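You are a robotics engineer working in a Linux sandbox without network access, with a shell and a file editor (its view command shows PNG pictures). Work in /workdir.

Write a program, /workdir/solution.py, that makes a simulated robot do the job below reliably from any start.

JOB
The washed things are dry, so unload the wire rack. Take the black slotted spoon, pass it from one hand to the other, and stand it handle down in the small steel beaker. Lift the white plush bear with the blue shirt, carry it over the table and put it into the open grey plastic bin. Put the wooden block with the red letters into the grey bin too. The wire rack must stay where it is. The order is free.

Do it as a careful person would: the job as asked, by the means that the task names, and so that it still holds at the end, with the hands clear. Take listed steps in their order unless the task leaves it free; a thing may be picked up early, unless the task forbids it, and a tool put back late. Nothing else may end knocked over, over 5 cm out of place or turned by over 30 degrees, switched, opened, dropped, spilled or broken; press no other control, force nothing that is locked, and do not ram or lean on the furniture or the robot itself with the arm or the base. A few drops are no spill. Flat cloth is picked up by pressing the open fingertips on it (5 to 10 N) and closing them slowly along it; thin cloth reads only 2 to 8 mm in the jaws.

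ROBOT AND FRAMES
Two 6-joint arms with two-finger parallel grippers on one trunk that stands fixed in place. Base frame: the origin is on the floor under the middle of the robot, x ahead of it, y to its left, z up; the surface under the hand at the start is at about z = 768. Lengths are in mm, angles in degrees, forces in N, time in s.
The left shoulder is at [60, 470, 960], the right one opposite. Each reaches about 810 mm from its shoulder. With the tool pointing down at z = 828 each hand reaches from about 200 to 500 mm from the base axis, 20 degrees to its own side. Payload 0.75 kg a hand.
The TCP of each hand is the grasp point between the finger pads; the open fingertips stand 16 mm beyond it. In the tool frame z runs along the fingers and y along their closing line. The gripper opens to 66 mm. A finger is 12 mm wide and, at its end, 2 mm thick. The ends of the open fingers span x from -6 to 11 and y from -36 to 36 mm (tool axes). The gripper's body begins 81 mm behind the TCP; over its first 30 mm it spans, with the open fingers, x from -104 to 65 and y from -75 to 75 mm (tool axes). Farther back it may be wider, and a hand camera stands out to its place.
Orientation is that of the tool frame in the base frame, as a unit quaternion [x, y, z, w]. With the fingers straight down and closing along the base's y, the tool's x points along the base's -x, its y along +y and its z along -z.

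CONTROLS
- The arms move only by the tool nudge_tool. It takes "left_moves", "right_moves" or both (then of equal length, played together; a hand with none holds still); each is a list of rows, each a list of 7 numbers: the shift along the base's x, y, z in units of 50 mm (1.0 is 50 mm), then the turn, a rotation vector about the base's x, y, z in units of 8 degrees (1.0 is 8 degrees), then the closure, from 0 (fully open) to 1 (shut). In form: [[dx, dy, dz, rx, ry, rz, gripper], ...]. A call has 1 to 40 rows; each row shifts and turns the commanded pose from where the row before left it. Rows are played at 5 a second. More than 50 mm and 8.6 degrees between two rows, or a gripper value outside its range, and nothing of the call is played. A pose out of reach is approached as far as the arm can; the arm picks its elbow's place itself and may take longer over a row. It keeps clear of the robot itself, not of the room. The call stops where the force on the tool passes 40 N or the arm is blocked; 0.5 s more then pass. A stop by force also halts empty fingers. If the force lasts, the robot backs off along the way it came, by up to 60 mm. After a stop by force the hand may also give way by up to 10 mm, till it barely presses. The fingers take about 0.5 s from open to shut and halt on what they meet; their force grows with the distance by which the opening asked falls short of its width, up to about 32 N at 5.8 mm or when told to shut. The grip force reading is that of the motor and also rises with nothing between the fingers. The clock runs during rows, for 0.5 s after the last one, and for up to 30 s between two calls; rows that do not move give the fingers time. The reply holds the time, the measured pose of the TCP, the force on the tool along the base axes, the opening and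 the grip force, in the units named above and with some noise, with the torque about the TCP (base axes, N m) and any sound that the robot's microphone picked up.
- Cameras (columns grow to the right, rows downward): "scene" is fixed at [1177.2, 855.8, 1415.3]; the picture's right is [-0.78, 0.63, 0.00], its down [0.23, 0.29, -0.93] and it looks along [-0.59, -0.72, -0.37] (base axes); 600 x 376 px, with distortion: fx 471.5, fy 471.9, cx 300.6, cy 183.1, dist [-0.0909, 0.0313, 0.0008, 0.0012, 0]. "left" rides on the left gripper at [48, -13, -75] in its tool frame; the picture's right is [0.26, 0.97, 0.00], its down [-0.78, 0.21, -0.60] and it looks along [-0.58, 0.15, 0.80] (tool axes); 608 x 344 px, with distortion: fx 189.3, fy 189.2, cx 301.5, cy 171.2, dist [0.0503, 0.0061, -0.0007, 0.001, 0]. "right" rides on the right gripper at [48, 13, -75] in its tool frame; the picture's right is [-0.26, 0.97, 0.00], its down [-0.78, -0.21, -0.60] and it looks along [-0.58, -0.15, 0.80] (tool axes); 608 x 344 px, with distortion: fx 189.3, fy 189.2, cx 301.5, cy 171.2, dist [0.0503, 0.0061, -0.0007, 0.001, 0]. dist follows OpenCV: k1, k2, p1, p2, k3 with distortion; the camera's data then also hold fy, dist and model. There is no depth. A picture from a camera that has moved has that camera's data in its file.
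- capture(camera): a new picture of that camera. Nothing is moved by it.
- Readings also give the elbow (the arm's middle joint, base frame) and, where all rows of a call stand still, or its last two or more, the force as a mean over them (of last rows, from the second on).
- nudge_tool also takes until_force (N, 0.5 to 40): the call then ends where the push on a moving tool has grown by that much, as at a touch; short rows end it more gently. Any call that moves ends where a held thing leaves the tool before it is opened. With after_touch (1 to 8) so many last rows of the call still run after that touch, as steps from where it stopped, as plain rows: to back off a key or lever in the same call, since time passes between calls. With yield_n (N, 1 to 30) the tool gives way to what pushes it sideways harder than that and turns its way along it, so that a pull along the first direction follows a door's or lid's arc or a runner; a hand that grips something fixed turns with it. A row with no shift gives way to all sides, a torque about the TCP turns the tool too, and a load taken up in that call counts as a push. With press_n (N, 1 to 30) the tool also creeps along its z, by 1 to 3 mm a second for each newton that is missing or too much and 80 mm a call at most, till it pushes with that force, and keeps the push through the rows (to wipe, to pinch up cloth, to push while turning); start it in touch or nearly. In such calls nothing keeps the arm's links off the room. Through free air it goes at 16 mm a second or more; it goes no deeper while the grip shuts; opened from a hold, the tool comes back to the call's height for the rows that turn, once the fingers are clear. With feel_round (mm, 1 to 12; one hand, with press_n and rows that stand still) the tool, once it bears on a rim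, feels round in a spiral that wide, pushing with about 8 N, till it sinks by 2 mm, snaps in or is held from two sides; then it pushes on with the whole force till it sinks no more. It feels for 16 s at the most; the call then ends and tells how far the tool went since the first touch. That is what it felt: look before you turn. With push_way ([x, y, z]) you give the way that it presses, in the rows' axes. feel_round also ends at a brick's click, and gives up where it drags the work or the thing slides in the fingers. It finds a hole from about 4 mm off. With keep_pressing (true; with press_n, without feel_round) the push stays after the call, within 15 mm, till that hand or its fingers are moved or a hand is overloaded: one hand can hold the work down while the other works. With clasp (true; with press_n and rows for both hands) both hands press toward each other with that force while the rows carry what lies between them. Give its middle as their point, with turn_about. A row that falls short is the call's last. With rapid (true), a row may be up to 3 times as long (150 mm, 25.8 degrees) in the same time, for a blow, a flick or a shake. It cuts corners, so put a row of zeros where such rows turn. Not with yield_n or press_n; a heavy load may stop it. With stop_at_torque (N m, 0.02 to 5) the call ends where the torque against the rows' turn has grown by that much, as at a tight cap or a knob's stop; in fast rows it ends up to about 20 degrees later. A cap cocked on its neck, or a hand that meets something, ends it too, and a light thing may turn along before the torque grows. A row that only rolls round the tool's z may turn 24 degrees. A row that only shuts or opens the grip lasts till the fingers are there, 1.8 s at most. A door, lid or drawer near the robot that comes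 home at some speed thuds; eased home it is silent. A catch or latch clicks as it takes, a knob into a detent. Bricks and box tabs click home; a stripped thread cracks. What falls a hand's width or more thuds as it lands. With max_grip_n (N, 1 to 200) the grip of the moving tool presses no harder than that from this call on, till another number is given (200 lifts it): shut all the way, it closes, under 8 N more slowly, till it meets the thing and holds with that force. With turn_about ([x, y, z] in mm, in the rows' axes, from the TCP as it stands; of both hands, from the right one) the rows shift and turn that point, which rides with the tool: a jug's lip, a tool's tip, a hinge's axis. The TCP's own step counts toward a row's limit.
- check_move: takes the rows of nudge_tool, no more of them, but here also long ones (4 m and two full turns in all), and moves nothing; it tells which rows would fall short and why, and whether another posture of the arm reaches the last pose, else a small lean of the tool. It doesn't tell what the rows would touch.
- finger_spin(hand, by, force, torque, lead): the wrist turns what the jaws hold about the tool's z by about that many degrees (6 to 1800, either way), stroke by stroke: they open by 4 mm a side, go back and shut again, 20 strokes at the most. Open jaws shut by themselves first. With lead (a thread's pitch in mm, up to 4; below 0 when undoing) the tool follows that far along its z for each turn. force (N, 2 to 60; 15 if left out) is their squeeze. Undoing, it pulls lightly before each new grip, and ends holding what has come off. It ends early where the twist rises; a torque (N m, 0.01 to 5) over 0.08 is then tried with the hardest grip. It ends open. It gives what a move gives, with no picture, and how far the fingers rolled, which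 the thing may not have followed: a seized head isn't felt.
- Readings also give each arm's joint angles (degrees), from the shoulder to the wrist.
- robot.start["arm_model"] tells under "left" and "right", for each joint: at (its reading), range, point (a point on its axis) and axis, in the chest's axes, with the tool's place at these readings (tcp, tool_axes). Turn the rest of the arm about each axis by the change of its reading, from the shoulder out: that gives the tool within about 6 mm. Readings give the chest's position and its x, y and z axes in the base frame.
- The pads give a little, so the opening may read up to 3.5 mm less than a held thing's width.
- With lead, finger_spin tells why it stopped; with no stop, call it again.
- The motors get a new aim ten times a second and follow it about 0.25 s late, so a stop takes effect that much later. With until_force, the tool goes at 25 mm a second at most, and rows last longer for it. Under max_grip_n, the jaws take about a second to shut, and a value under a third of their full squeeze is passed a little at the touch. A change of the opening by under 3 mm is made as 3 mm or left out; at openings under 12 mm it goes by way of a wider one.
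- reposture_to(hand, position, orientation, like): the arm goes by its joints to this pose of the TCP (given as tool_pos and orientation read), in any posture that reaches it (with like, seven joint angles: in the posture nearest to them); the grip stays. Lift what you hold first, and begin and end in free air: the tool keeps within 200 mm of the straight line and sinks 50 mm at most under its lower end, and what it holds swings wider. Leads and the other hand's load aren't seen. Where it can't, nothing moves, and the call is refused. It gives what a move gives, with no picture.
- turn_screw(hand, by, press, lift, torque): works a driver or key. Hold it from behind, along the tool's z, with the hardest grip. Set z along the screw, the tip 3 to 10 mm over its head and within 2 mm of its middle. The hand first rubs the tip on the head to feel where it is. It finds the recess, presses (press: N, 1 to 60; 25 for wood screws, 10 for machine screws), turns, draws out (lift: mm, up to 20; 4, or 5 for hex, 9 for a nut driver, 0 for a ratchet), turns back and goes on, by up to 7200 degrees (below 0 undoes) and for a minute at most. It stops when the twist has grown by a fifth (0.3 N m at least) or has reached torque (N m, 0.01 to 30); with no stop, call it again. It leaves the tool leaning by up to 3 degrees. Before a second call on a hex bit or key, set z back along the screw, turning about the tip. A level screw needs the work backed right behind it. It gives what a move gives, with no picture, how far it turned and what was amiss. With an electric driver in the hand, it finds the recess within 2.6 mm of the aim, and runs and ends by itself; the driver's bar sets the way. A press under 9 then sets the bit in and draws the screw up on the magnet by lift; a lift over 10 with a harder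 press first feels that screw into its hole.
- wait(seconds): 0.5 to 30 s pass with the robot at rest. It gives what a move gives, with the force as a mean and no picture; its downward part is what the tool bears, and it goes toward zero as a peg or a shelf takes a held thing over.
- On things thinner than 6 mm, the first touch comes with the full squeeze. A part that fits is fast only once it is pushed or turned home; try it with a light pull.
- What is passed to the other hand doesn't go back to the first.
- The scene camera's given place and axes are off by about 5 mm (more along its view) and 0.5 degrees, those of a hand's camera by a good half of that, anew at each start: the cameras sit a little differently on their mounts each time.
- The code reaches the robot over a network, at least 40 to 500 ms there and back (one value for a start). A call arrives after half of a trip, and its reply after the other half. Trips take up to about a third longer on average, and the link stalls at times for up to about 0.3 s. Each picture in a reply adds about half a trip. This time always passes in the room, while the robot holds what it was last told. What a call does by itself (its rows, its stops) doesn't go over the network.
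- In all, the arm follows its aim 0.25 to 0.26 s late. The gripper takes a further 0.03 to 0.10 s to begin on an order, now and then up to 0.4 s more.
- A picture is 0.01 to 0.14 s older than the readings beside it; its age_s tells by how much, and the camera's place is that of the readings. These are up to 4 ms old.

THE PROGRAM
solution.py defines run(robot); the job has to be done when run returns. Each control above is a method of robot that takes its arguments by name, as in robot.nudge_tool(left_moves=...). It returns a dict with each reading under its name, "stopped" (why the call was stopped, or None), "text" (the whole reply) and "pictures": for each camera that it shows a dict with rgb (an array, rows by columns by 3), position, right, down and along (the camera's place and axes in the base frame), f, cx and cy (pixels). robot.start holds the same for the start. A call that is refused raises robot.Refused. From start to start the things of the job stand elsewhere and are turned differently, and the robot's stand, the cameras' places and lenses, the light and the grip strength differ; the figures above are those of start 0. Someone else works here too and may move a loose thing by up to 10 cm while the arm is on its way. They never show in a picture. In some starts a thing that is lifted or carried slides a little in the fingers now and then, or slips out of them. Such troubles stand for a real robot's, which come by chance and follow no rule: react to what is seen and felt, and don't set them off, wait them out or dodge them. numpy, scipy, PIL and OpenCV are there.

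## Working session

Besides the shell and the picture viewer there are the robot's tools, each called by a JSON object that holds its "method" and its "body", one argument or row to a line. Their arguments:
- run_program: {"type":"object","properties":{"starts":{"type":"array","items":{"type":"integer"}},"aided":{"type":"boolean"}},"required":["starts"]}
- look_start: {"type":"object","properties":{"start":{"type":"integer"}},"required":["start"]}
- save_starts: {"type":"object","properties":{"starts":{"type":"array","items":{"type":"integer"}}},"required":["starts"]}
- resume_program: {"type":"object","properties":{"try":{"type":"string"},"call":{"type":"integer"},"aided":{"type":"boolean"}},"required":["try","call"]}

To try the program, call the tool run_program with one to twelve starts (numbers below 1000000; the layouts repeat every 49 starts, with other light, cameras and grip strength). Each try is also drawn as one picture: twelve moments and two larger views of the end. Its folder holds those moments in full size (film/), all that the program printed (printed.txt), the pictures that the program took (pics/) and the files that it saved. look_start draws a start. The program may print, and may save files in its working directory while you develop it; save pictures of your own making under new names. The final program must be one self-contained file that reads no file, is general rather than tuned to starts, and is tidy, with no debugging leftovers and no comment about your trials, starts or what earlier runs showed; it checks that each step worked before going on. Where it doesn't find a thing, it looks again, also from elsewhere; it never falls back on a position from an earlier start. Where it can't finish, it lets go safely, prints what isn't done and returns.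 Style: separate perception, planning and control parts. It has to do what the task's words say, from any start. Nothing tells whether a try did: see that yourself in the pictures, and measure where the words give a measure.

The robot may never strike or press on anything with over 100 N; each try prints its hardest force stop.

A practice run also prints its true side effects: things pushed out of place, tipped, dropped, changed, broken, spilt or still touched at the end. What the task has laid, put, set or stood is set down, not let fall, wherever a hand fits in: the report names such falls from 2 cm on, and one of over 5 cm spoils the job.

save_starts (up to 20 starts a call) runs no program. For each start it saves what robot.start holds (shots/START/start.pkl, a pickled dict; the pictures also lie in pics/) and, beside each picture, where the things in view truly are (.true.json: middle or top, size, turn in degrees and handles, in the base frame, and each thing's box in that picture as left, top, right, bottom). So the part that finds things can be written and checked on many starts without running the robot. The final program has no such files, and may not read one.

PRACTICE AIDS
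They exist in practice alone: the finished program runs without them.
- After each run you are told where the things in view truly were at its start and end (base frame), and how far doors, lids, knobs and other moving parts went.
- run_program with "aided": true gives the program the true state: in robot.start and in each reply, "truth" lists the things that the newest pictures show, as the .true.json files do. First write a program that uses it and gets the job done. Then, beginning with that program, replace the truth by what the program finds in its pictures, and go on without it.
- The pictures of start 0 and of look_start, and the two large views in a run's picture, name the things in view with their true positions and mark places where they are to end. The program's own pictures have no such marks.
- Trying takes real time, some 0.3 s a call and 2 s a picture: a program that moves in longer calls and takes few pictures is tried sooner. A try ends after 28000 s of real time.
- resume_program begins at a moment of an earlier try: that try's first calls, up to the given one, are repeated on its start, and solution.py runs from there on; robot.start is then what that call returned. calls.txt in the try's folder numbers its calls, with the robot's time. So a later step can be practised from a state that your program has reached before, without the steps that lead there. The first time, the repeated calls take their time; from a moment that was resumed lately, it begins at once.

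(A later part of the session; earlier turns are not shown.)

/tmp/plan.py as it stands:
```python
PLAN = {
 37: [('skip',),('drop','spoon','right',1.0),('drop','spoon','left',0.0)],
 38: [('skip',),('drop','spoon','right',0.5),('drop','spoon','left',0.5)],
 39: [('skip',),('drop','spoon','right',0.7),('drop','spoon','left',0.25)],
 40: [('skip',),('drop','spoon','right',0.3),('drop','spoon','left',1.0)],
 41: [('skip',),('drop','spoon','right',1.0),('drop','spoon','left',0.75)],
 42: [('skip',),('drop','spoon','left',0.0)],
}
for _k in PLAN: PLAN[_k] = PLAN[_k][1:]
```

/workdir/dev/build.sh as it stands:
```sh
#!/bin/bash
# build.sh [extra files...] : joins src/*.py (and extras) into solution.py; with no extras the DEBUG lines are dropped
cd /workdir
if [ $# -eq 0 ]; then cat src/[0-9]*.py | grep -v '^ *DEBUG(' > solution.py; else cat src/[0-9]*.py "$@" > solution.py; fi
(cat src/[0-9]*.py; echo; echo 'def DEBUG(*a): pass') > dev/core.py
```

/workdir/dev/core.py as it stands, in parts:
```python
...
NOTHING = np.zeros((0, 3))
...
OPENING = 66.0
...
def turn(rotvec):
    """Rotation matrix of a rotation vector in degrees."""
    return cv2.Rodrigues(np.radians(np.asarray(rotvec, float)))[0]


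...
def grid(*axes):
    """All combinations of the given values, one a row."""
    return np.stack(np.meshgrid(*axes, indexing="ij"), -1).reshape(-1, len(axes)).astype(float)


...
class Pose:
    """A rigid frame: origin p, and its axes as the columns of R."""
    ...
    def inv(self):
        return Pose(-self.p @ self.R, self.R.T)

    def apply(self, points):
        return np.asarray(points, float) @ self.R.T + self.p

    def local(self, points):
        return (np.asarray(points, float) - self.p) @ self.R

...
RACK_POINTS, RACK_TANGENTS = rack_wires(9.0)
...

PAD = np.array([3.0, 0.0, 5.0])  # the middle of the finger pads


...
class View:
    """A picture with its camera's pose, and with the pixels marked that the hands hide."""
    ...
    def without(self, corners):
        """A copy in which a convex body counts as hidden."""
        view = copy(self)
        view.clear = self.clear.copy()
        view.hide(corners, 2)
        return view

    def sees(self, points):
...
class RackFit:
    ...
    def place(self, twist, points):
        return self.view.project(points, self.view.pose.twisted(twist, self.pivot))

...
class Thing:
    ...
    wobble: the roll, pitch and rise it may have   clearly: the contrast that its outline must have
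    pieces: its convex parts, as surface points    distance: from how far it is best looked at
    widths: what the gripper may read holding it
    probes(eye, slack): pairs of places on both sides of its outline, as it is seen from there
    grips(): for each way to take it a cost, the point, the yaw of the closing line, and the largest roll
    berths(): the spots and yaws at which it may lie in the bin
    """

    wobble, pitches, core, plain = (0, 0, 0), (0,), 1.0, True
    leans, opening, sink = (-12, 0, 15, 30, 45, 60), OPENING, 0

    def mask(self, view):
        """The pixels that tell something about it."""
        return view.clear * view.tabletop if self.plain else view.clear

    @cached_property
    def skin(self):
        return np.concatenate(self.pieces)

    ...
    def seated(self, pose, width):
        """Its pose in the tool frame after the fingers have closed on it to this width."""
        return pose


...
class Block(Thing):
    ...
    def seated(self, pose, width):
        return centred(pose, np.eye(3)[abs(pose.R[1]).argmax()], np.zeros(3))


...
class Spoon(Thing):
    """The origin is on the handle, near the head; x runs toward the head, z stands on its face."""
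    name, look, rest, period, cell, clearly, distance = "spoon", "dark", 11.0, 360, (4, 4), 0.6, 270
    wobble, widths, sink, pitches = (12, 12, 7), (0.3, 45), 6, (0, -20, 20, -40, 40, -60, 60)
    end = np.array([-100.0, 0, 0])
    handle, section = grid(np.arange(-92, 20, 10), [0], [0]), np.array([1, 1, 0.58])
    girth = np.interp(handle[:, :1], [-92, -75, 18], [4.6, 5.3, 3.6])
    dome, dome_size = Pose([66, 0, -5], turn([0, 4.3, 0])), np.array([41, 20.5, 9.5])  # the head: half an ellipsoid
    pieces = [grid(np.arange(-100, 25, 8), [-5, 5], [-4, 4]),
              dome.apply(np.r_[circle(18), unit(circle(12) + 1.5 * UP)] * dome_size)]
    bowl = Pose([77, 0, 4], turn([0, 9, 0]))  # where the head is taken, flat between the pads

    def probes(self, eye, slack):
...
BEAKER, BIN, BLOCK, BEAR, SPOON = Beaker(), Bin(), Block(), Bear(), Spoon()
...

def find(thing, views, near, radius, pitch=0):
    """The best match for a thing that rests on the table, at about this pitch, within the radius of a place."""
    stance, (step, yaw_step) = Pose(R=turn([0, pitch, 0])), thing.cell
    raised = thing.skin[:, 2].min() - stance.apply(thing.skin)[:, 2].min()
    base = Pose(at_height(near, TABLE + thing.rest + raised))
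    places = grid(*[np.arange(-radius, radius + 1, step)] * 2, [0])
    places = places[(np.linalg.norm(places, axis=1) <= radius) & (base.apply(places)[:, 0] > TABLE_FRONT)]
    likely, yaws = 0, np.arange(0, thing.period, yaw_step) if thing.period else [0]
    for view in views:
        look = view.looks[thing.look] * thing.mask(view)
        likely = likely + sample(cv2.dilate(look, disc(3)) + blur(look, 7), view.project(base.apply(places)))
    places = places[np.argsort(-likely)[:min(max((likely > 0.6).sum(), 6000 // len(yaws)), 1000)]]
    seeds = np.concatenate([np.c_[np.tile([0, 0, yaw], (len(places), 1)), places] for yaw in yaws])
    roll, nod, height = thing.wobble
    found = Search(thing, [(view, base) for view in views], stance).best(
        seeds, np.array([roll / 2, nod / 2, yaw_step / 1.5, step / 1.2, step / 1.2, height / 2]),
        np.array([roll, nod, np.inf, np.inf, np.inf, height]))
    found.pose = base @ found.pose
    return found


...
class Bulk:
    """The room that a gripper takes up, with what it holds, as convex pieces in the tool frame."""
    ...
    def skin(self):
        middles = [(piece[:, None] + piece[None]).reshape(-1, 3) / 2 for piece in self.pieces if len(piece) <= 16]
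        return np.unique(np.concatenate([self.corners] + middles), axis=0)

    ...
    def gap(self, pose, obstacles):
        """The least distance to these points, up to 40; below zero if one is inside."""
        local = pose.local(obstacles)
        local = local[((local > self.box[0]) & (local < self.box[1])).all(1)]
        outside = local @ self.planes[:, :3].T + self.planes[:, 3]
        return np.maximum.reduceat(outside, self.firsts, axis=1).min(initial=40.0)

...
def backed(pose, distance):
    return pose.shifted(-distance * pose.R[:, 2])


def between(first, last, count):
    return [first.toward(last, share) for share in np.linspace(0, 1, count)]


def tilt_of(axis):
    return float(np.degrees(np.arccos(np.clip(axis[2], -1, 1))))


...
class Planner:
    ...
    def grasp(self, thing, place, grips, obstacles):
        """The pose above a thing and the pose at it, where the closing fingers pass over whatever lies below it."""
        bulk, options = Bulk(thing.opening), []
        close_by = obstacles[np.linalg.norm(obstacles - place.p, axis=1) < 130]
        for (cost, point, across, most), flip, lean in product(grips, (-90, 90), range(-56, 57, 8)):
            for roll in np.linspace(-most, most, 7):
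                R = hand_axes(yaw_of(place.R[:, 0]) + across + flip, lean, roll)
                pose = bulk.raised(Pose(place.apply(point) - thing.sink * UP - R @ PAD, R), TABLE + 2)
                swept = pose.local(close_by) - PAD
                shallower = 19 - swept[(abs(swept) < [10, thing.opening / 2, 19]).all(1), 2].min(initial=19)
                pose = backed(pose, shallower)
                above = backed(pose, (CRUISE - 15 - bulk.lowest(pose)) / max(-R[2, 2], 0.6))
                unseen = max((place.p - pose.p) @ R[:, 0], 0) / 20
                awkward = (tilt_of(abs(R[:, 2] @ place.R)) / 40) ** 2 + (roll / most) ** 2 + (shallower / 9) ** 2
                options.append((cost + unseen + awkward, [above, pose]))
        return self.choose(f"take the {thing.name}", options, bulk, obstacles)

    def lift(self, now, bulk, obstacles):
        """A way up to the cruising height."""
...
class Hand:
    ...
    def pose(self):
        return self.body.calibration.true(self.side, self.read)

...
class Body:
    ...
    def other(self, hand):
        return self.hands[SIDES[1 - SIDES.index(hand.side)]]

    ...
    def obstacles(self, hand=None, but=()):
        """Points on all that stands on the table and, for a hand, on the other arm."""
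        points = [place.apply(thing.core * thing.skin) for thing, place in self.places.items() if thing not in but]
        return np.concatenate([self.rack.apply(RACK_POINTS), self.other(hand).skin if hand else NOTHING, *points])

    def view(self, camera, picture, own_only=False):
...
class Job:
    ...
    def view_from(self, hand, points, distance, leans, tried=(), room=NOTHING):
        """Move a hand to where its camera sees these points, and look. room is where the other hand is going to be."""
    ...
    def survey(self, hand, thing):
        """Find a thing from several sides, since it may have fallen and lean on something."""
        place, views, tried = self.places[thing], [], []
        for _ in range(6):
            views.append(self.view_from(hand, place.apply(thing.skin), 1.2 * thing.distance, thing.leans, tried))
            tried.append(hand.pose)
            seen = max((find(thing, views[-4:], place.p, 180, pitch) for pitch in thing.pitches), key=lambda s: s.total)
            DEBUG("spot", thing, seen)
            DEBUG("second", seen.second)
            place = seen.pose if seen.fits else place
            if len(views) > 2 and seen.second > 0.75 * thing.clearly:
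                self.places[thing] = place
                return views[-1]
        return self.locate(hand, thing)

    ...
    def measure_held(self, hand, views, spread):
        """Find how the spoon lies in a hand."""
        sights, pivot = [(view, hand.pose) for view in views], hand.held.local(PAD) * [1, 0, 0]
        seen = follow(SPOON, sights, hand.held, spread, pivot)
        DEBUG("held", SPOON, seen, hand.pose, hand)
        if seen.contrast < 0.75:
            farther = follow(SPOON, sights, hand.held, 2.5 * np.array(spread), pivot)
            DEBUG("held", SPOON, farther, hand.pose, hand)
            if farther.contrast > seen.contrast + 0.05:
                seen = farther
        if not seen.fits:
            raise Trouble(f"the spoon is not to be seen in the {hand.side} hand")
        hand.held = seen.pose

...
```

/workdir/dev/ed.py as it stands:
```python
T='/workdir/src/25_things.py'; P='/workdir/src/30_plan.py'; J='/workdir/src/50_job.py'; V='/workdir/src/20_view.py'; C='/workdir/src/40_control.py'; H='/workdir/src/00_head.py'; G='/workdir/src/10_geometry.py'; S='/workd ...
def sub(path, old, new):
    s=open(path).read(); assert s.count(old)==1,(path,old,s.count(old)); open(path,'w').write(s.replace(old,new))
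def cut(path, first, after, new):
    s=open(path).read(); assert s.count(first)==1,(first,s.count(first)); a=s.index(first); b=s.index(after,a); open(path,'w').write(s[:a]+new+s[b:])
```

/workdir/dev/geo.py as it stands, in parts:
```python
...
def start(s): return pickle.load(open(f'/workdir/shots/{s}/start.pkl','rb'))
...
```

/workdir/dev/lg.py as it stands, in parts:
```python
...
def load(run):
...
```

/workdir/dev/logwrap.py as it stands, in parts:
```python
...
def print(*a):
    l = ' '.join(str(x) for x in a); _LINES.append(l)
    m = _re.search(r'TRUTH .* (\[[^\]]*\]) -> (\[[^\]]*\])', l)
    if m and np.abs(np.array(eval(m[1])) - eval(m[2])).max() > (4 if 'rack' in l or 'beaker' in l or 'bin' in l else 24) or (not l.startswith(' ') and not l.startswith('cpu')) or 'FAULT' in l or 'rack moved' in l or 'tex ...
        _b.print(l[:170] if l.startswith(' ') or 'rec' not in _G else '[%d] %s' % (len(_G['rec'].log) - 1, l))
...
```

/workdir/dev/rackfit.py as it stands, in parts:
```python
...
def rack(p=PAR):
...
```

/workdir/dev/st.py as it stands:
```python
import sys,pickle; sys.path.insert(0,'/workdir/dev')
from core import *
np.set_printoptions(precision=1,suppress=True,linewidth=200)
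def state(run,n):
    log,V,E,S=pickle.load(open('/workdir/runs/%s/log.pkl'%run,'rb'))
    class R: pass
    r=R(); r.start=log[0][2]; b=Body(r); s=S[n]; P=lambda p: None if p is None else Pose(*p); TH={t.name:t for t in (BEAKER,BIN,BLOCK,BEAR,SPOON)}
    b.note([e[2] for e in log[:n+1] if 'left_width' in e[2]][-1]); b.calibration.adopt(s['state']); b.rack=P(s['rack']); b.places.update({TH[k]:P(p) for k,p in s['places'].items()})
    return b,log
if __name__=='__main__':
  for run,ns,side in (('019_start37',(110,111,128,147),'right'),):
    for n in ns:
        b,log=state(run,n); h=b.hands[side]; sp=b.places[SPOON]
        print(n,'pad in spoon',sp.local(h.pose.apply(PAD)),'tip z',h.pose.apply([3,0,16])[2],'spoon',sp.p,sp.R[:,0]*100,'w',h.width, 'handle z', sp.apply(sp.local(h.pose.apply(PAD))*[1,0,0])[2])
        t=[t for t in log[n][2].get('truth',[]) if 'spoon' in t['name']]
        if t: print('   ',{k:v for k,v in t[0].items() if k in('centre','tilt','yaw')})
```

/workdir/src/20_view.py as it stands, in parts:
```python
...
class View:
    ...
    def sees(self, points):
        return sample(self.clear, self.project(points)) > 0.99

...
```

View /workdir/view/a.png

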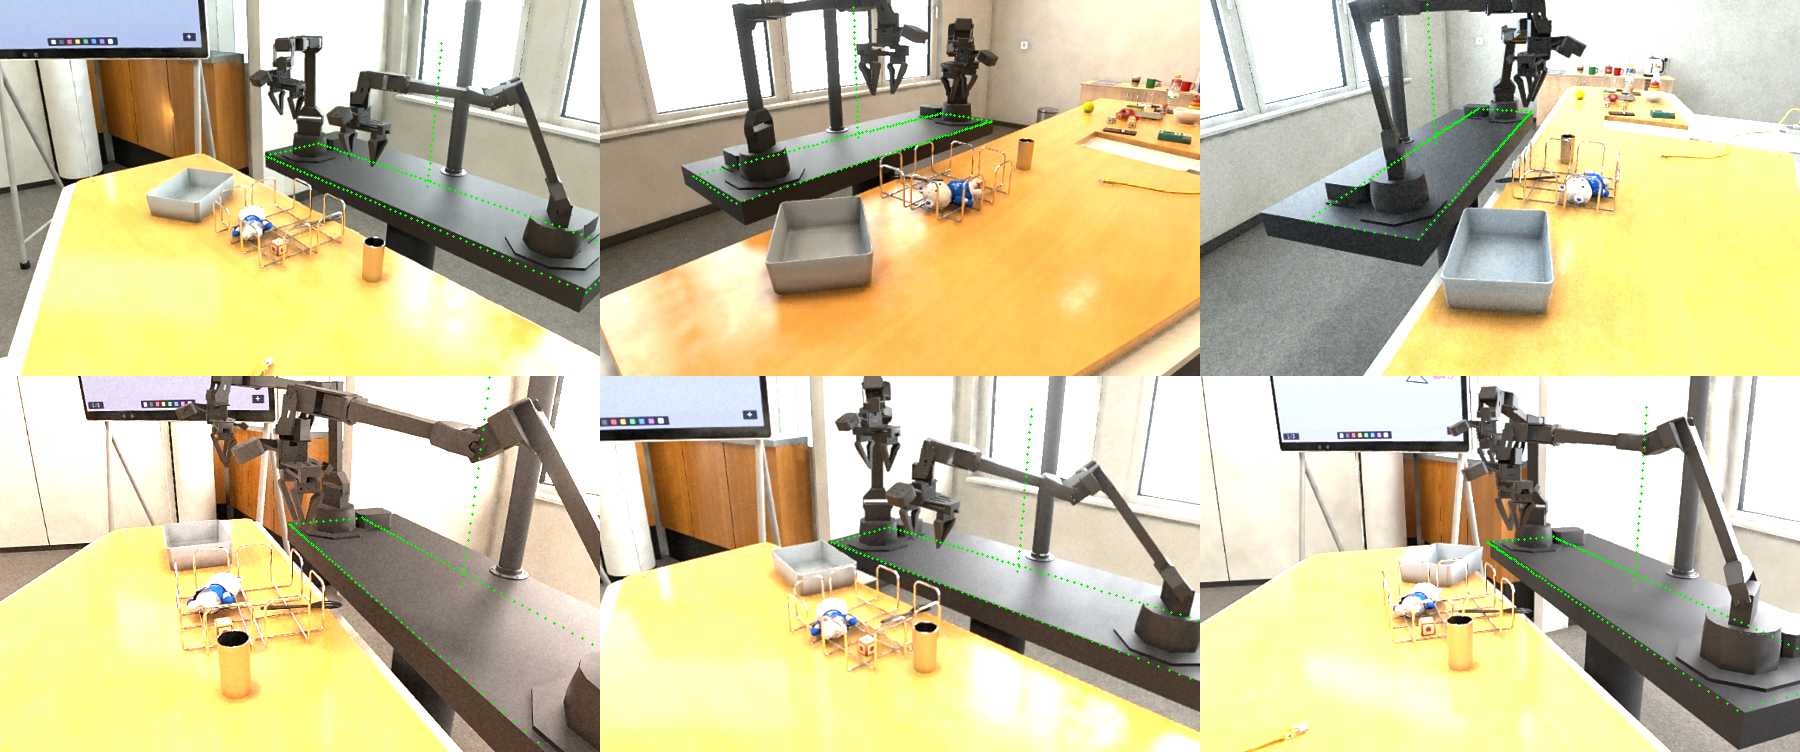

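```bash
cd /workdir && python - <<'EOF'
import sys; sys.path.insert(0,'dev')
from ed import *
sub(S,'''PAD = np.array([3.0, 0.0, 5.0])  # the middle of the finger pads''','''PAD = np.array([3.0, 0.0, 5.0])  # the middle of the finger pads
PLINTH = grid([120, 150, 180], np.arange(-600, 601, 20), [833])  # the front of the plate that bears the arms''')
sub(C,'''        """Points on all that stands on the table and, for a hand, on the other arm."""
        points = [place.apply(thing.core * thing.skin) for thing, place in self.places.items() if thing not in but]
        return np.concatenate([self.rack.apply(RACK_POINTS), self.other(hand).skin if hand else NOTHING, *points])
''','''        """Points on the robot's plinth, on all that stands on the table and, for a hand, on the other arm."""
        points = [place.apply(thing.core * thing.skin) for thing, place in self.places.items() if thing not in but]
        arm = self.other(hand).skin if hand else NOTHING
        return np.concatenate([PLINTH, self.rack.apply(RACK_POINTS), arm, *points])
''')
sub(T,'''    wobble, pitches, core, plain = (0, 0, 0), (0,), 1.0, True
    leans, opening, sink = (-12, 0, 15, 30, 45, 60), OPENING, 0
''','''    wobble, stances, core, plain = (0, 0, 0), [(0, 0)], 1.0, True
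    leans, opening, sink, leeway = (-12, 0, 15, 30, 45, 60), OPENING, 0, 18
''')
sub(T,'''    wobble, widths, sink, pitches = (12, 12, 7), (0.3, 45), 6, (0, -20, 20, -40, 40, -60, 60)
''','''    wobble, widths, opening, sink, leeway = (12, 12, 7), (0.3, 36), 42, 6, 7
    stances = [(roll, 0) for roll in (0, 90, 180, 270)] + [(0, pitch) for pitch in (-60, -40, -20, 20, 40, 60)]
''')
sub(T,'''def find(thing, views, near, radius, pitch=0):
    """The best match for a thing that rests on the table, at about this pitch, within the radius of a place."""
    stance, (step, yaw_step) = Pose(R=turn([0, pitch, 0])), thing.cell
''','''def find(thing, views, near, radius, stance=(0, 0)):
    """The best match for a thing that rests on the table, at about this roll and pitch, within the radius of a place."""
    stance, (step, yaw_step) = Pose(R=turn([0, stance[1], 0]) @ turn([stance[0], 0, 0])), thing.cell
''')
sub(P,'''        bulk, options = Bulk(thing.opening), []
        close_by''','''        bulk, options = Bulk(thing.opening), []
        upright = place.R[:, 1 + abs(place.R[2, 1:]).argmax()]
        close_by''')
sub(P,'''                pose = backed(pose, shallower)
''','''                pose = backed(pose, shallower)
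                if (pose.local(place.apply(point)) - PAD)[2] > thing.leeway:
                    continue
''')
sub(P,'''                awkward = (tilt_of(abs(R[:, 2] @ place.R)) / 40) ** 2 + (roll / most) ** 2 + (shallower / 9) ** 2
''','''                awkward = (tilt_of(abs(upright @ R)) / 40) ** 2 + (roll / most) ** 2 + (shallower / 9) ** 2
''')
sub(J,'''        place, views, tried = self.places[thing], [], []
        for _ in range(6):
            views.append(self.view_from(hand, place.apply(thing.skin), 1.2 * thing.distance, thing.leans, tried))
            tried.append(hand.pose)
            seen = max((find(thing, views[-4:], place.p, 180, pitch) for pitch in thing.pitches), key=lambda s: s.total)
''','''        place, views, tried = self.places[thing], [], []
        beaker = self.places[BEAKER].apply(BEAKER.skin[::5]) if BEAKER in self.places else NOTHING
        for _ in range(6):
            view = self.view_from(hand, place.apply(thing.skin), 1.2 * thing.distance, thing.leans, tried)
            views = views[-2:] + [view.without(beaker)]
            tried.append(hand.pose)
            seen = max((find(thing, views, place.p, 180, stance) for stance in thing.stances), key=lambda s: s.total)
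''')
sub(J,'''                return views[-1]
''','''                return view
''')
EOF
dev/build.sh dev/logwrap.py; cat dev/fake.py | head -70; python - <<'EOF'
import sys; sys.path.insert(0,'/workdir/dev')
from core import *
import pickle
v=View(pickle.load(open('/workdir/shots/0/start.pkl','rb'))['pictures']['scene']); print(v.without(NOTHING).clear.mean())
EOF
```

```text
# a kinematic stand-in for the robot, to test planning on all layouts
import sys; sys.path.insert(0,'/workdir/dev')
from t_find import *
import core, geo
class Fake:
    Refused=KeyError
    def __init__(s,st): s.start=st
def dbg(what,*a):
    if isinstance(a[0],Planner):
        pl,cost,path,bulk,ob=a
        R.append('%s %.1f/%.0f/%.0f'%(what.split()[0],cost,min(bulk.gap(p,ob) for p in path),tilt_of(-path[-1].R[:,2])))
core.DEBUG=dbg
def vp(b,h,pts,d,leans):
    frame=b.view(h.side,b.robot.start['pictures'][h.side],own_only=True)
    p=h.plan.viewpoint(h.pose,h.bulk,b.cruise,frame,pts,d,leans,b.obstacles(h),b.other(h).skin,()); h.read=p
    R[-1]+='@%.0f'%norm((p@camera_mount(h.side)).p-pts.mean(0))
for s in eval(sys.argv[1]):
    R=[]; t0=time.time(); st=geo.start(s); T=geo.truth(s); b=Body(Fake(st)); r,l=b.hands['right'],b.hands['left']
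    b.rack=Pose(at_height(T['wire rack']['centre'],TABLE),turn([0,0,-1]))
    for th in (BIN,BEAKER): 
        t=true_pose(th,T,Pose())
        b.places[th]=t or Pose([560,-600,843],turn([0,0,s*40]))
    b.places[BEAR]=b.rack@Pose([53,-59,38],turn([0,0,59])); b.places[BLOCK]=b.rack@Pose([60,80,17]); b.places[SPOON]=b.rack@Pose([-126,19,12],turn([0,0,187])@turn([0,7.5,0]))
    try:
        l.read=l.plan.lookout(b.rack.p); R.append('out %.1f %.1f'%(l.plan.strain(l.read),r.plan.strain(r.plan.lookout(b.rack.p))))
        vp(b,r,b.rack.apply(RACK_POINTS*[1,1,0]),400,BIN.leans)
        for th in (BEAR,BLOCK,SPOON):
            r.width=66; r.thing=None; l.read=l.plan.lookout(b.rack.p)
            above,g=r.plan.grasp(th,b.places[th],th.grips(),b.obstacles(r,but=[th])); R[-1]+=' tip%.0f %s'%(Bulk(th.opening).lowest(g)-TABLE,b.places[th].local(g.apply(PAD)).round())
            r.read=g; r.thing=th; r.held=th.seated(g.inv()@b.places.pop(th),9); r.width={BEAR:12,BLOCK:33,SPOON:8}[th]
            r.read=r.plan.lift(g,r.bulk,b.obstacles(r))[1]
            if th is not SPOON:
                box=b.places[BIN]; berths=[(at_height(box.apply(spot),TABLE+BIN.floor),yaw_of(box.R[:,0])+yaw) for spot,yaw in th.berths()]
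                a,d=r.plan.drop_off(r.pose,r.bulk,th,r.held,berths,range(-32,33,8),b.obstacles()); b.places[th]=d@r.held; r.read=a
                if th is BEAR: vp(b,l,box.apply(BIN.skin),BIN.distance,(30,45,55))
        offer,flip=l.plan.handover(r.plan,r.held,b.obstacles()); sp=offer@r.held; g=l.plan.receive(sp,flip)[-1]
        R.append('flip%d %s'%(flip,sp.p.round())); l.read=g; r.read=backed(offer,110); r.thing=None; r.width=66
        l.thing=SPOON; l.held=g.inv()@sp; l.width=3; bk=b.places[BEAKER]
        c=[p.shifted(bk.p)@l.held.inv() for p in l.plan.insertion(g,Bulk(5),l.held,bk.p,b.obstacles())]
        pts=np.r_[bk.apply(BEAKER.skin[::4]),(c[1]@l.held).apply(SPOON.pieces[0])]
        room=np.concatenate([p.apply(Bulk(3).skin) for p in c[:3]])
        frame=b.view('right',st['pictures']['right'],own_only=True)
        p=r.plan.viewpoint(r.pose,r.bulk,b.cruise,frame,pts,310,(15,0,30,45),np.r_[b.obstacles(r),room],room,())
        r.read=p; R.append('cam-mouth %s'%((p@camera_mount('right')).p-bk.p).round())
        R.append('route gap %.0f'%min(l.bulk.gap(q,r.skin) for q in l.plan.route(g,c[0],l.bulk,b.cruise)))
        R=[r for r in R if r.startswith('take')] if len(sys.argv)>2 else R
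    except Trouble as e: R.append('TROUBLE %s'%e)
    print(s,b.places[BIN].p[:2].round(),' | '.join(R),'%.1fs'%(time.time()-t0))
1.0
```

```bash
cd /workdir && timeout 560 python dev/fake.py "range(0,49,4)" 2>&1 | cut -c1-420
```

```text
0 [ 567. -461.] out 0.0 0.0 | look 1.4/40/15@500 | take 0.6/13/16 tip20 [ 2. -0. -3.] | rise 0.1/20/16 | set 0.2/17/16 | look 1.4/40/55@574 | take 1.4/11/27 tip2 [0. 0. 2.] | rise 0.4/21/27 | set 2.0/11/8 | take 1.1/14/9 tip9 [-59.   0.   3.] | rise 2.9/8/9 | take 0.1/40/69 | flip1 [400.  10. 966.] | reach 0.3/40/17 | look 1.2/40/45 | cam-mouth [ -56. -320.  232.] | route gap 40 1.7s
4 [ 489. -546.] out 0.0 0.0 | look 1.5/40/15@500 | take 0.6/13/16 tip20 [ 2.  0. -3.] | rise 0.1/20/16 | set 0.4/20/8 | look 1.6/40/55@574 | take 0.9/13/14 tip2 [0. 0. 3.] | rise 0.4/20/14 | set 1.2/11/0 | take 1.0/14/9 tip9 [-59.   0.   3.] | rise 3.3/8/9 | take 0.1/40/69 | flip1 [400.  10. 966.] | reach 0.4/40/19 | look 1.0/40/45 | cam-mouth [ -56. -319.  232.] | route gap 40 1.5s
8 [ 560. -600.] out 0.0 0.0 | look 1.4/40/15@500 | take 0.6/13/16 tip20 [ 2.  0. -3.] | rise 0.1/20/16 | set 0.3/20/8 | look 2.1/40/55@703 | take 0.9/13/14 tip2 [0. 0. 3.] | rise 0.4/20/14 | set 1.3/10/8 | take 1.0/14/9 tip9 [-59.   0.   3.] | rise 3.3/8/9 | take 0.1/40/69 | flip1 [400.  10. 966.] | reach 0.3/40/16 | look 0.7/40/30 | cam-mouth [ -45. -255.  309.] | route gap 40 1.5s
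12 [ 354. -395.] out 0.0 0.0 | look 1.4/40/15@500 | take 0.6/13/16 tip20 [ 2.  0. -3.] | rise 0.1/20/16 | set 0.3/20/8 | look 1.5/40/45@463 | take 0.9/13/14 tip2 [0. 0. 3.] | rise 0.4/20/14 | set 1.5/11/0 | take 1.0/14/9 tip9 [-59.   0.   3.] | rise 3.3/8/9 | take 0.1/40/69 | flip1 [400.  10. 966.] | reach 0.3/40/18 | look 1.2/40/45 | cam-mouth [-162. -282.  232.] | route gap 40 1.8s
16 [ 522. -527.] out 0.0 0.0 | look 1.4/40/15@500 | take 0.6/13/16 tip20 [ 2. -0. -3.] | rise 0.1/20/16 | set 0.2/17/16 | look 1.6/40/55@574 | take 1.4/11/27 tip2 [0. 0. 2.] | rise 0.4/21/27 | set 2.0/11/8 | take 1.1/14/9 tip9 [-59.   0.   3.] | rise 2.9/8/9 | take 0.1/40/69 | flip1 [400.  10. 966.] | reach 0.3/40/18 | look 1.0/40/30 | cam-mouth [-129. -224.  309.] | route gap 40 1.8s
20 [ 536. -536.] out 0.0 0.0 | look 1.5/40/15@500 | take 0.6/13/16 tip20 [ 2.  0. -3.] | rise 0.1/20/16 | set 0.4/20/8 | look 1.5/40/55@574 | take 0.8/13/12 tip2 [0. 0. 2.] | rise 0.3/21/12 | set 1.0/11/0 | take 0.9/14/16 tip8 [-60.   0.   1.] | rise 3.7/5/16 | take 0.1/40/69 | flip1 [400.  10. 966.] | reach 0.3/40/16 | look 1.0/40/45 | cam-mouth [ -56. -320.  232.] | route gap 40 1.5s
24 [ 518. -463.] out 0.0 0.0 | look 1.4/40/15@500 | take 0.6/13/16 tip20 [ 2.  0. -3.] | rise 0.1/20/16 | set 0.4/20/8 | look 1.2/40/55@574 | take 0.9/13/14 tip2 [0. 0. 3.] | rise 0.4/20/14 | set 1.3/10/8 | take 1.0/14/9 tip9 [-59.   0.   3.] | rise 3.3/8/9 | take 0.1/40/69 | flip1 [400.  10. 966.] | reach 0.4/40/18 | look 1.0/40/45 | cam-mouth [ -57. -320.  232.] | route gap 40 1.7s
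28 [ 341. -566.] out 0.0 0.0 | look 1.4/40/15@500 | take 0.6/13/16 tip20 [ 2.  0. -3.] | rise 0.1/20/16 | set 0.3/20/8 | look 1.8/40/55@574 | take 0.8/13/12 tip2 [0. 0. 2.] | rise 0.3/21/12 | set 1.1/11/0 | take 0.9/14/16 tip8 [-60.   0.   1.] | rise 3.7/5/16 | take 0.1/40/69 | flip1 [400.  10. 966.] | reach 0.7/40/22 | look 0.9/40/30 | cam-mouth [-131. -224.  308.] | route gap 39 1.5s
32 [ 465. -415.] out 0.0 0.0 | look 1.5/40/15@500 | take 0.6/13/16 tip20 [ 2. -0. -3.] | rise 0.1/20/16 | set 0.3/20/8 | look 0.8/40/55@463 | take 2.6/11/30 tip2 [0. 0. 5.] | rise 0.7/22/30 | set 2.2/8/8 | take 1.1/12/6 tip8 [-58.   1.   1.] | rise 3.0/7/6 | take 0.1/40/69 | flip1 [400.  10. 966.] | reach 0.3/40/15 | look 1.1/40/45 | cam-mouth [-162. -281.  232.] | route gap 40 2.0s
36 [ 560. -600.] out 0.0 0.0 | look 1.4/40/15@500 | take 0.6/13/16 tip20 [ 2.  0. -3.] | rise 0.1/20/16 | set 0.3/17/16 | look 2.0/40/55@703 | take 0.9/13/14 tip2 [0. 0. 3.] | rise 0.4/20/14 | set 2.0/13/0 | take 1.0/14/9 tip9 [-59.   0.   3.] | rise 3.3/8/9 | take 0.1/40/69 | flip1 [400.  10. 966.] | reach 0.3/40/15 | look 1.4/40/45 | cam-mouth [-201. -349.  283.] | route gap 40 1.7s
40 [ 465. -541.] out 0.0 0.0 | look 1.4/40/15@500 | take 0.6/13/16 tip20 [ 2. -0. -3.] | rise 0.1/20/16 | set 0.3/20/8 | look 1.2/40/55@574 | take 1.4/11/27 tip2 [0. 0. 2.] | rise 0.4/21/27 | set 2.3/8/8 | take 1.1/14/9 tip9 [-59.   0.   3.] | rise 2.9/8/9 | take 0.1/40/69 | flip1 [400.  10. 966.] | reach 0.3/40/18 | look 0.9/38/45 | cam-mouth [ -45. -257.  190.] | route gap 17 2.0s
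44 [ 381. -392.] out 0.0 0.0 | look 1.6/40/15@500 | take 0.6/13/16 tip20 [ 2.  0. -3.] | rise 0.1/20/16 | set 0.3/20/8 | look 1.3/40/45@463 | take 1.5/11/27 tip2 [0. 0. 2.] | rise 0.5/21/27 | set 2.9/8/8 | take 1.1/15/10 tip8 [-59.   1.   2.] | rise 3.9/6/10 | take 0.1/40/69 | flip1 [400.  10. 966.] | reach 0.3/40/19 | look 1.1/40/45 | cam-mouth [ -57. -321.  232.] | route gap 40 2.0s
48 [ 409. -443.] out 0.0 0.0 | look 1.6/40/15@500 | take 0.6/13/16 tip20 [ 2.  0. -3.] | rise 0.1/20/16 | set 0.4/20/8 | look 1.0/40/55@463 | take 1.5/11/27 tip2 [0. 0. 2.] | rise 0.5/21/27 | set 2.1/9/8 | take 1.1/15/10 tip8 [-59.   1.   2.] | rise 3.9/6/10 | take 0.1/40/69 | flip1 [400.  10. 966.] | reach 0.3/40/17 | look 1.0/40/45 | cam-mouth [ -57. -320.  232.] | route gap 40 1.8s
```

```bash
cd /workdir && cat > /tmp/p.py <<'EOF'
import sys,pickle; sys.path.insert(0,'/workdir/dev')
from st import *
import core,re
for run in ('020_start43','020_start46','020_start47','020_start1002'):
    txt=open('/workdir/runs/%s/debug.txt'%run).read()
    n=int(re.findall(r'\[(\d+) \d+s\] took right',txt)[-1])
    b,log=state(run,n); h=b.hands['right']; h.thing=SPOON; h.held=SPOON.seated(h.pose.inv()@b.places.pop(SPOON),h.width)
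    bulk=h.bulk; path=h.plan.lift(h.pose,bulk,b.obstacles(h))
    print(run,'head tip',(h.pose@h.held).apply([107,0,0]),[p.p-h.pose.p for p in path])
    for name,ob in (('plinth',PLINTH),('rack',b.rack.apply(RACK_POINTS))):
        print('  ',name,np.array([bulk.gap(p,ob) for p in [h.pose]+between(*path,6)]))
EOF
python /tmp/p.py
```

```text
020_start43 head tip [205.9 -36.3 761.2] [array([  0., -12.,  25.]), array([  0. , -12. , 159.7])]
   plinth [40.  40.  39.3 18.5 15.5 40.  40. ]
   rack [ 6.3  8.3  8.5  7.8  9.4 25.8 40. ]
020_start46 head tip [ 185.5 -161.8  756.5] [array([  0., -12.,  25.]), array([  0. , -12. , 164.2])]
   plinth [40.  40.  29.2  9.2  9.9 40.  40. ]
   rack [ 6.4  7.   6.8  6.6  9.7 27.3 40. ]
020_start47 head tip [ 235.5 -135.4  761.9] [array([ 8.5, -8.5, 25. ]), array([  8.5,  -8.5, 159.1])]
   plinth [40. 40. 40. 40. 40. 40. 40.]
   rack [ 5.8  8.1  8.8  9.5 10.7 23.  40. ]
020_start1002 head tip [ 183.6 -109.5  756.1] [array([ 8.5, -8.5, 25. ]), array([  8.5,  -8.5, 164.7])]
   plinth [40.  40.  32.8 12.6 15.5 40.  40. ]
   rack [ 4.9  7.7  7.5  7.2  9.4 27.4 40. ]
```

```bash
cd /workdir && python - <<'EOF'
import sys; sys.path.insert(0,'dev')
from ed import *
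sub(J,'''        """Find how the spoon lies in a hand."""
        sights, pivot = [(view, hand.pose) for view in views], hand.held.local(PAD) * [1, 0, 0]
''','''        """Find how the spoon lies in a hand, unless it is hidden in all these views."""
        sights, pivot = [(view, hand.pose) for view in views], hand.held.local(PAD) * [1, 0, 0]
        if max(view.sees((hand.pose @ hand.held).apply(SPOON.handle)).mean() for view in views) < 0.2:
            return
''')
EOF
dev/build.sh dev/logwrap.py dev/faults.py /tmp/plan.py && python -c "import solution"
```

```text
(no output)
```

{"method": "run_program", "body": {
  "starts": [37,38,41,42],
  "aided": true
}}

```text
start 37: the program ran to its end; ended at 607 s after 237 calls; force stops 16, the hardest at 52 N; side effects: steel beaker tipped; wire rack was pushed out of place; steel beaker was pushed out of place; slotted spoon is still touched; wire rack is still touched; wire rack was to be left alone; picture: runs/021_start37/film.png
truly, at the start (base frame, mm): slotted spoon middle [291.0, -96.0, 779.0], turned -84.0 degrees; steel beaker top [397.0, 199.0, 771.0], turned 158.0 degrees; plush toy middle [476.0, -174.0, 802.0]; grey toy bin top [345.0, -472.0, 772.0], turned 88.0 degrees; letter block middle [482.0, -35.0, 785.0], turned -90.0 degrees; steel beaker middle [397.0, 199.0, 818.0], turned 158.0 degrees; wire rack middle [422.0, -115.0, 823.0], turned -91.0 degrees; grey toy bin middle [345.0, -472.0, 805.0], turned 88.0 degrees
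truly, at the end (base frame, mm): slotted spoon middle [498.0, 426.0, 984.0], turned 132.0 degrees; steel beaker top [202.0, 254.0, 765.0], turned 177.0 degrees; plush toy middle [346.0, -462.0, 802.0]; letter block middle [339.0, -557.0, 789.0], turned 167.0 degrees; wire rack middle [622.0, 416.0, 913.0], turned 22.0 degrees; grey toy bin middle [345.0, -472.0, 805.0], turned 88.0 degrees; network plug A middle [761.0, 293.0, 774.0], turned 110.0 degrees; steel beaker middle [205.0, 300.0, 766.0], turned 177.0 degrees
truly, parts that move: latch of network plug A turns from 0 (shut) to 4 (open) degrees: -0 at the start, -0 to -0 on the way, -0 at the end
, 818.0] -> [359.0, 162.0, 818.0] 116.0 0
    [146] TRUTH wire rack [543.0, 124.0, 914.0] -> [479.0, 132.0, 914.0] -27.0 89
    [146] TRUTH steel beaker [358.0, 162.0, 818.0] -> [301.0, 193.0, 818.0] 114.0 0
[150] Trouble: the spoon and the beaker don't stay in line
    [153] TRUTH wire rack [479.0, 133.0, 914.0] -> [472.0, 138.0, 913.0] -27.0 90
    [153] TRUTH steel beaker [301.0, 193.0, 818.0] -> [291.0, 197.0, 818.0] 115.0 0
    [154] TRUTH wire rack [472.0, 138.0, 913.0] -> [464.0, 144.0, 918.0] -27.0 89
    [154] TRUTH steel beaker [291.0, 197.0, 818.0] -> [279.0, 204.0, 818.0] 114.0 1
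    [159] TRUTH wire rack [463.0, 144.0, 919.0] -> [449.0, 152.0, 915.0] -27.0 89
    [159] TRUTH steel beaker [278.0, 205.0, 819.0] -> [266.0, 211.0, 818.0] 115.0 0
    [160] TRUTH wire rack [449.0, 152.0, 915.0] -> [444.0, 155.0, 918.0] -27.0 89
    [160] TRUTH steel beaker [266.0, 211.0, 818.0] -> [259.0, 214.0, 819.0] 115.0 2
    [165] TRUTH wire rack [443.0, 155.0, 918.0] -> [426.0, 163.0, 916.0] -27.0 89
    [165] TRUTH steel beaker [258.0, 215.0, 818.0] -> [243.0, 222.0, 818.0] 115.0 2
    [168] TRUTH wire rack [426.0, 163.0, 916.0] -> [381.0, 192.0, 928.0] -24.0 89
    [168] TRUTH steel beaker [243.0, 222.0, 818.0] -> [206.0, 228.0, 812.0] 118.0 16
[186] Trouble: the spoon and the beaker don't stay in line
    [189] TRUTH wire rack [381.0, 192.0, 927.0] -> [373.0, 192.0, 936.0] -22.0 89
    [192] TRUTH wire rack [373.0, 192.0, 937.0] -> [334.0, 181.0, 942.0] -28.0 93
    [192] TRUTH steel beaker [205.0, 229.0, 812.0] -> [203.0, 296.0, 766.0] 175.0 89
    [212] TRUTH wire rack [333.0, 181.0, 942.0] -> [340.0, 188.0, 940.0] -27.0 94
    [213] TRUTH wire rack [340.0, 188.0, 940.0] -> [355.0, 210.0, 939.0] -17.0 97
    [216] TRUTH wire rack [355.0, 210.0, 939.0] -> [334.0, 190.0, 933.0] -28.0 91
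[221] Trouble: the beaker is not to be seen
    [223] TRUTH wire rack [333.0, 190.0, 934.0] -> [595.0, 347.0, 920.0] 10.0 96
[225] Trouble: the left arm is blocked
    [226] TRUTH wire rack [595.0, 346.0, 920.0] -> [617.0, 388.0, 915.0] 14.0 88
[228] Trouble: the left arm is blocked
    [229] TRUTH wire rack [615.0, 393.0, 915.0] -> [621.0, 402.0, 916.0] 17.0 86
    [230] TRUTH wire rack [621.0, 402.0, 916.0] -> [619.0, 408.0, 914.0] 20.0 89
    [231] TRUTH wire rack [619.0, 408.0, 914.0] -> [617.0, 413.0, 913.0] 23.0 90
[231] Trouble: the left arm is blocked
[234] Trouble: the left arm is blocked
[237] Trouble: the left arm is blocked
[237] Not done: spoon into the beaker

start 38: the program ran to its end; ended at 505 s after 200 calls; force stops 0; side effects: none; picture: runs/021_start38/film.png
truly, at the start (base frame, mm): slotted spoon middle [291.0, -146.0, 779.0], turned -84.0 degrees; steel beaker top [438.0, 133.0, 771.0], turned 155.0 degrees; plush toy middle [476.0, -224.0, 802.0]; grey toy bin top [534.0, -520.0, 772.0], turned -97.0 degrees; letter block middle [482.0, -85.0, 785.0], turned -90.0 degrees; steel beaker middle [438.0, 133.0, 818.0], turned 155.0 degrees; wire rack middle [422.0, -165.0, 823.0], turned -91.0 degrees
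truly, at the end (base frame, mm): slotted spoon middle [419.0, 143.0, 868.0], turned 61.0 degrees; steel beaker top [438.0, 133.0, 771.0], turned 155.0 degrees; plush toy middle [533.0, -512.0, 802.0]; letter block middle [536.0, -617.0, 789.0], turned 171.0 degrees; steel beaker middle [438.0, 133.0, 818.0], turned 155.0 degrees; wire rack middle [422.0, -165.0, 823.0], turned -91.0 degrees; network plug A middle [761.0, 243.0, 774.0], turned 110.0 degrees
truly, parts that move: latch of network plug A turns from 0 (shut) to 4 (open) degrees: -0 at the start, -0 to -0 on the way, -0 at the end
    FAULT plan 38 [('drop', 'spoon', 'right', 0.5), ('drop', 'spoon', 'left', 0.5)]
    FAULT drop spoon right [381.5 -77.  945.6]
    [86] text: heard: thud
[87] Trouble: the spoon has slipped out of the right hand
    [122] text: heard: thud
    FAULT drop spoon left [ 408.6  107.4 1053.3]
    [129] text: heard: thud
[130] Trouble: the spoon has slipped out of the left hand
[200] All done.

start 41: the program ran to its end; ended at 680 s after 250 calls; force stops 0; side effects: none; picture: runs/021_start41/film.png
truly, at the start (base frame, mm): slotted spoon middle [291.0, -96.0, 779.0], turned -84.0 degrees; steel beaker top [376.0, 136.0, 771.0], turned 30.0 degrees; plush toy middle [476.0, -174.0, 802.0]; grey toy bin top [404.0, -533.0, 772.0], turned 62.0 degrees; letter block middle [482.0, -35.0, 785.0], turned -90.0 degrees; steel beaker middle [376.0, 136.0, 818.0], turned 30.0 degrees; wire rack middle [422.0, -115.0, 823.0], turned -91.0 degrees; grey toy bin middle [404.0, -533.0, 805.0], turned 62.0 degrees
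truly, at the end (base frame, mm): slotted spoon middle [372.0, 118.0, 868.0], turned 153.0 degrees; steel beaker top [376.0, 139.0, 771.0], turned 32.0 degrees; plush toy middle [398.0, -514.0, 801.0]; steel beaker middle [376.0, 139.0, 818.0], turned 32.0 degrees; wire rack middle [422.0, -115.0, 823.0], turned -91.0 degrees
truly, parts that move: latch of network plug A turns from 0 (shut) to 4 (open) degrees: -0 at the start, -0 to -0 on the way, -0 at the end
    FAULT plan 41 [('drop', 'spoon', 'right', 1.0), ('drop', 'spoon', 'left', 0.75)]
    FAULT drop spoon right [498.3 -37.8 937.9]
    [86] text: heard: thud
[87] Trouble: the spoon has slipped out of the right hand
    FAULT drop spoon left [ 394.1  108.2 1072. ]
    [125] text: heard: thud
[126] Trouble: the spoon has slipped out of the left hand
[150] Trouble: something keeps the left hand from the spoon
[174] Trouble: something keeps the left hand from the spoon
[250] All done.

start 42: the program ran to its end; ended at 447 s after 154 calls; force stops 0; side effects: none; picture: runs/021_start42/film.png
truly, at the start (base frame, mm): slotted spoon middle [291.0, -46.0, 779.0], turned -84.0 degrees; steel beaker top [420.0, 232.0, 771.0], turned -178.0 degrees; plush toy middle [476.0, -124.0, 802.0]; grey toy bin top [426.0, -421.0, 772.0], turned -123.0 degrees; letter block middle [482.0, 15.0, 785.0], turned -90.0 degrees; steel beaker middle [420.0, 232.0, 818.0], turned -178.0 degrees; wire rack middle [422.0, -65.0, 823.0], turned -91.0 degrees; grey toy bin middle [426.0, -421.0, 805.0], turned -123.0 degrees
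truly, at the end (base frame, mm): slotted spoon middle [566.0, 335.0, 773.0], turned -31.0 degrees; steel beaker top [420.0, 232.0, 771.0], turned -178.0 degrees; plush toy middle [439.0, -414.0, 801.0]; letter block middle [361.0, -483.0, 789.0], turned 145.0 degrees; steel beaker middle [420.0, 232.0, 818.0], turned -178.0 degrees; latch of network plug A middle [759.0, 343.0, 782.0], turned to -0.0 degrees (shut 0.0, open 4.0); network plug A middle [761.0, 343.0, 774.0], turned 110.0 degrees; grey toy bin middle [426.0, -421.0, 805.0], turned -123.0 degrees; wire rack middle [421.0, -63.0, 823.0], turned -90.0 degrees
truly, parts that move: latch of network plug A turns from 0 (shut) to 4 (open) degrees: -0 at the start, -0 to -0 on the way, -0 at the end
    FAULT plan 42 [('drop', 'spoon', 'left', 0.0)]
    FAULT drop spoon left [408.1  79.9 987.2]
[99] Trouble: the spoon has slipped out of the left hand
[148] Trouble: the left hand has no room or reach to reach the beaker
[148] Trouble: the left hand has no room or reach to reach the beaker
[148] Trouble: the left hand has no room or reach to reach the beaker
[148] Trouble: the left hand has no room or reach to reach the beaker
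[154] Not done: spoon into the beaker
```

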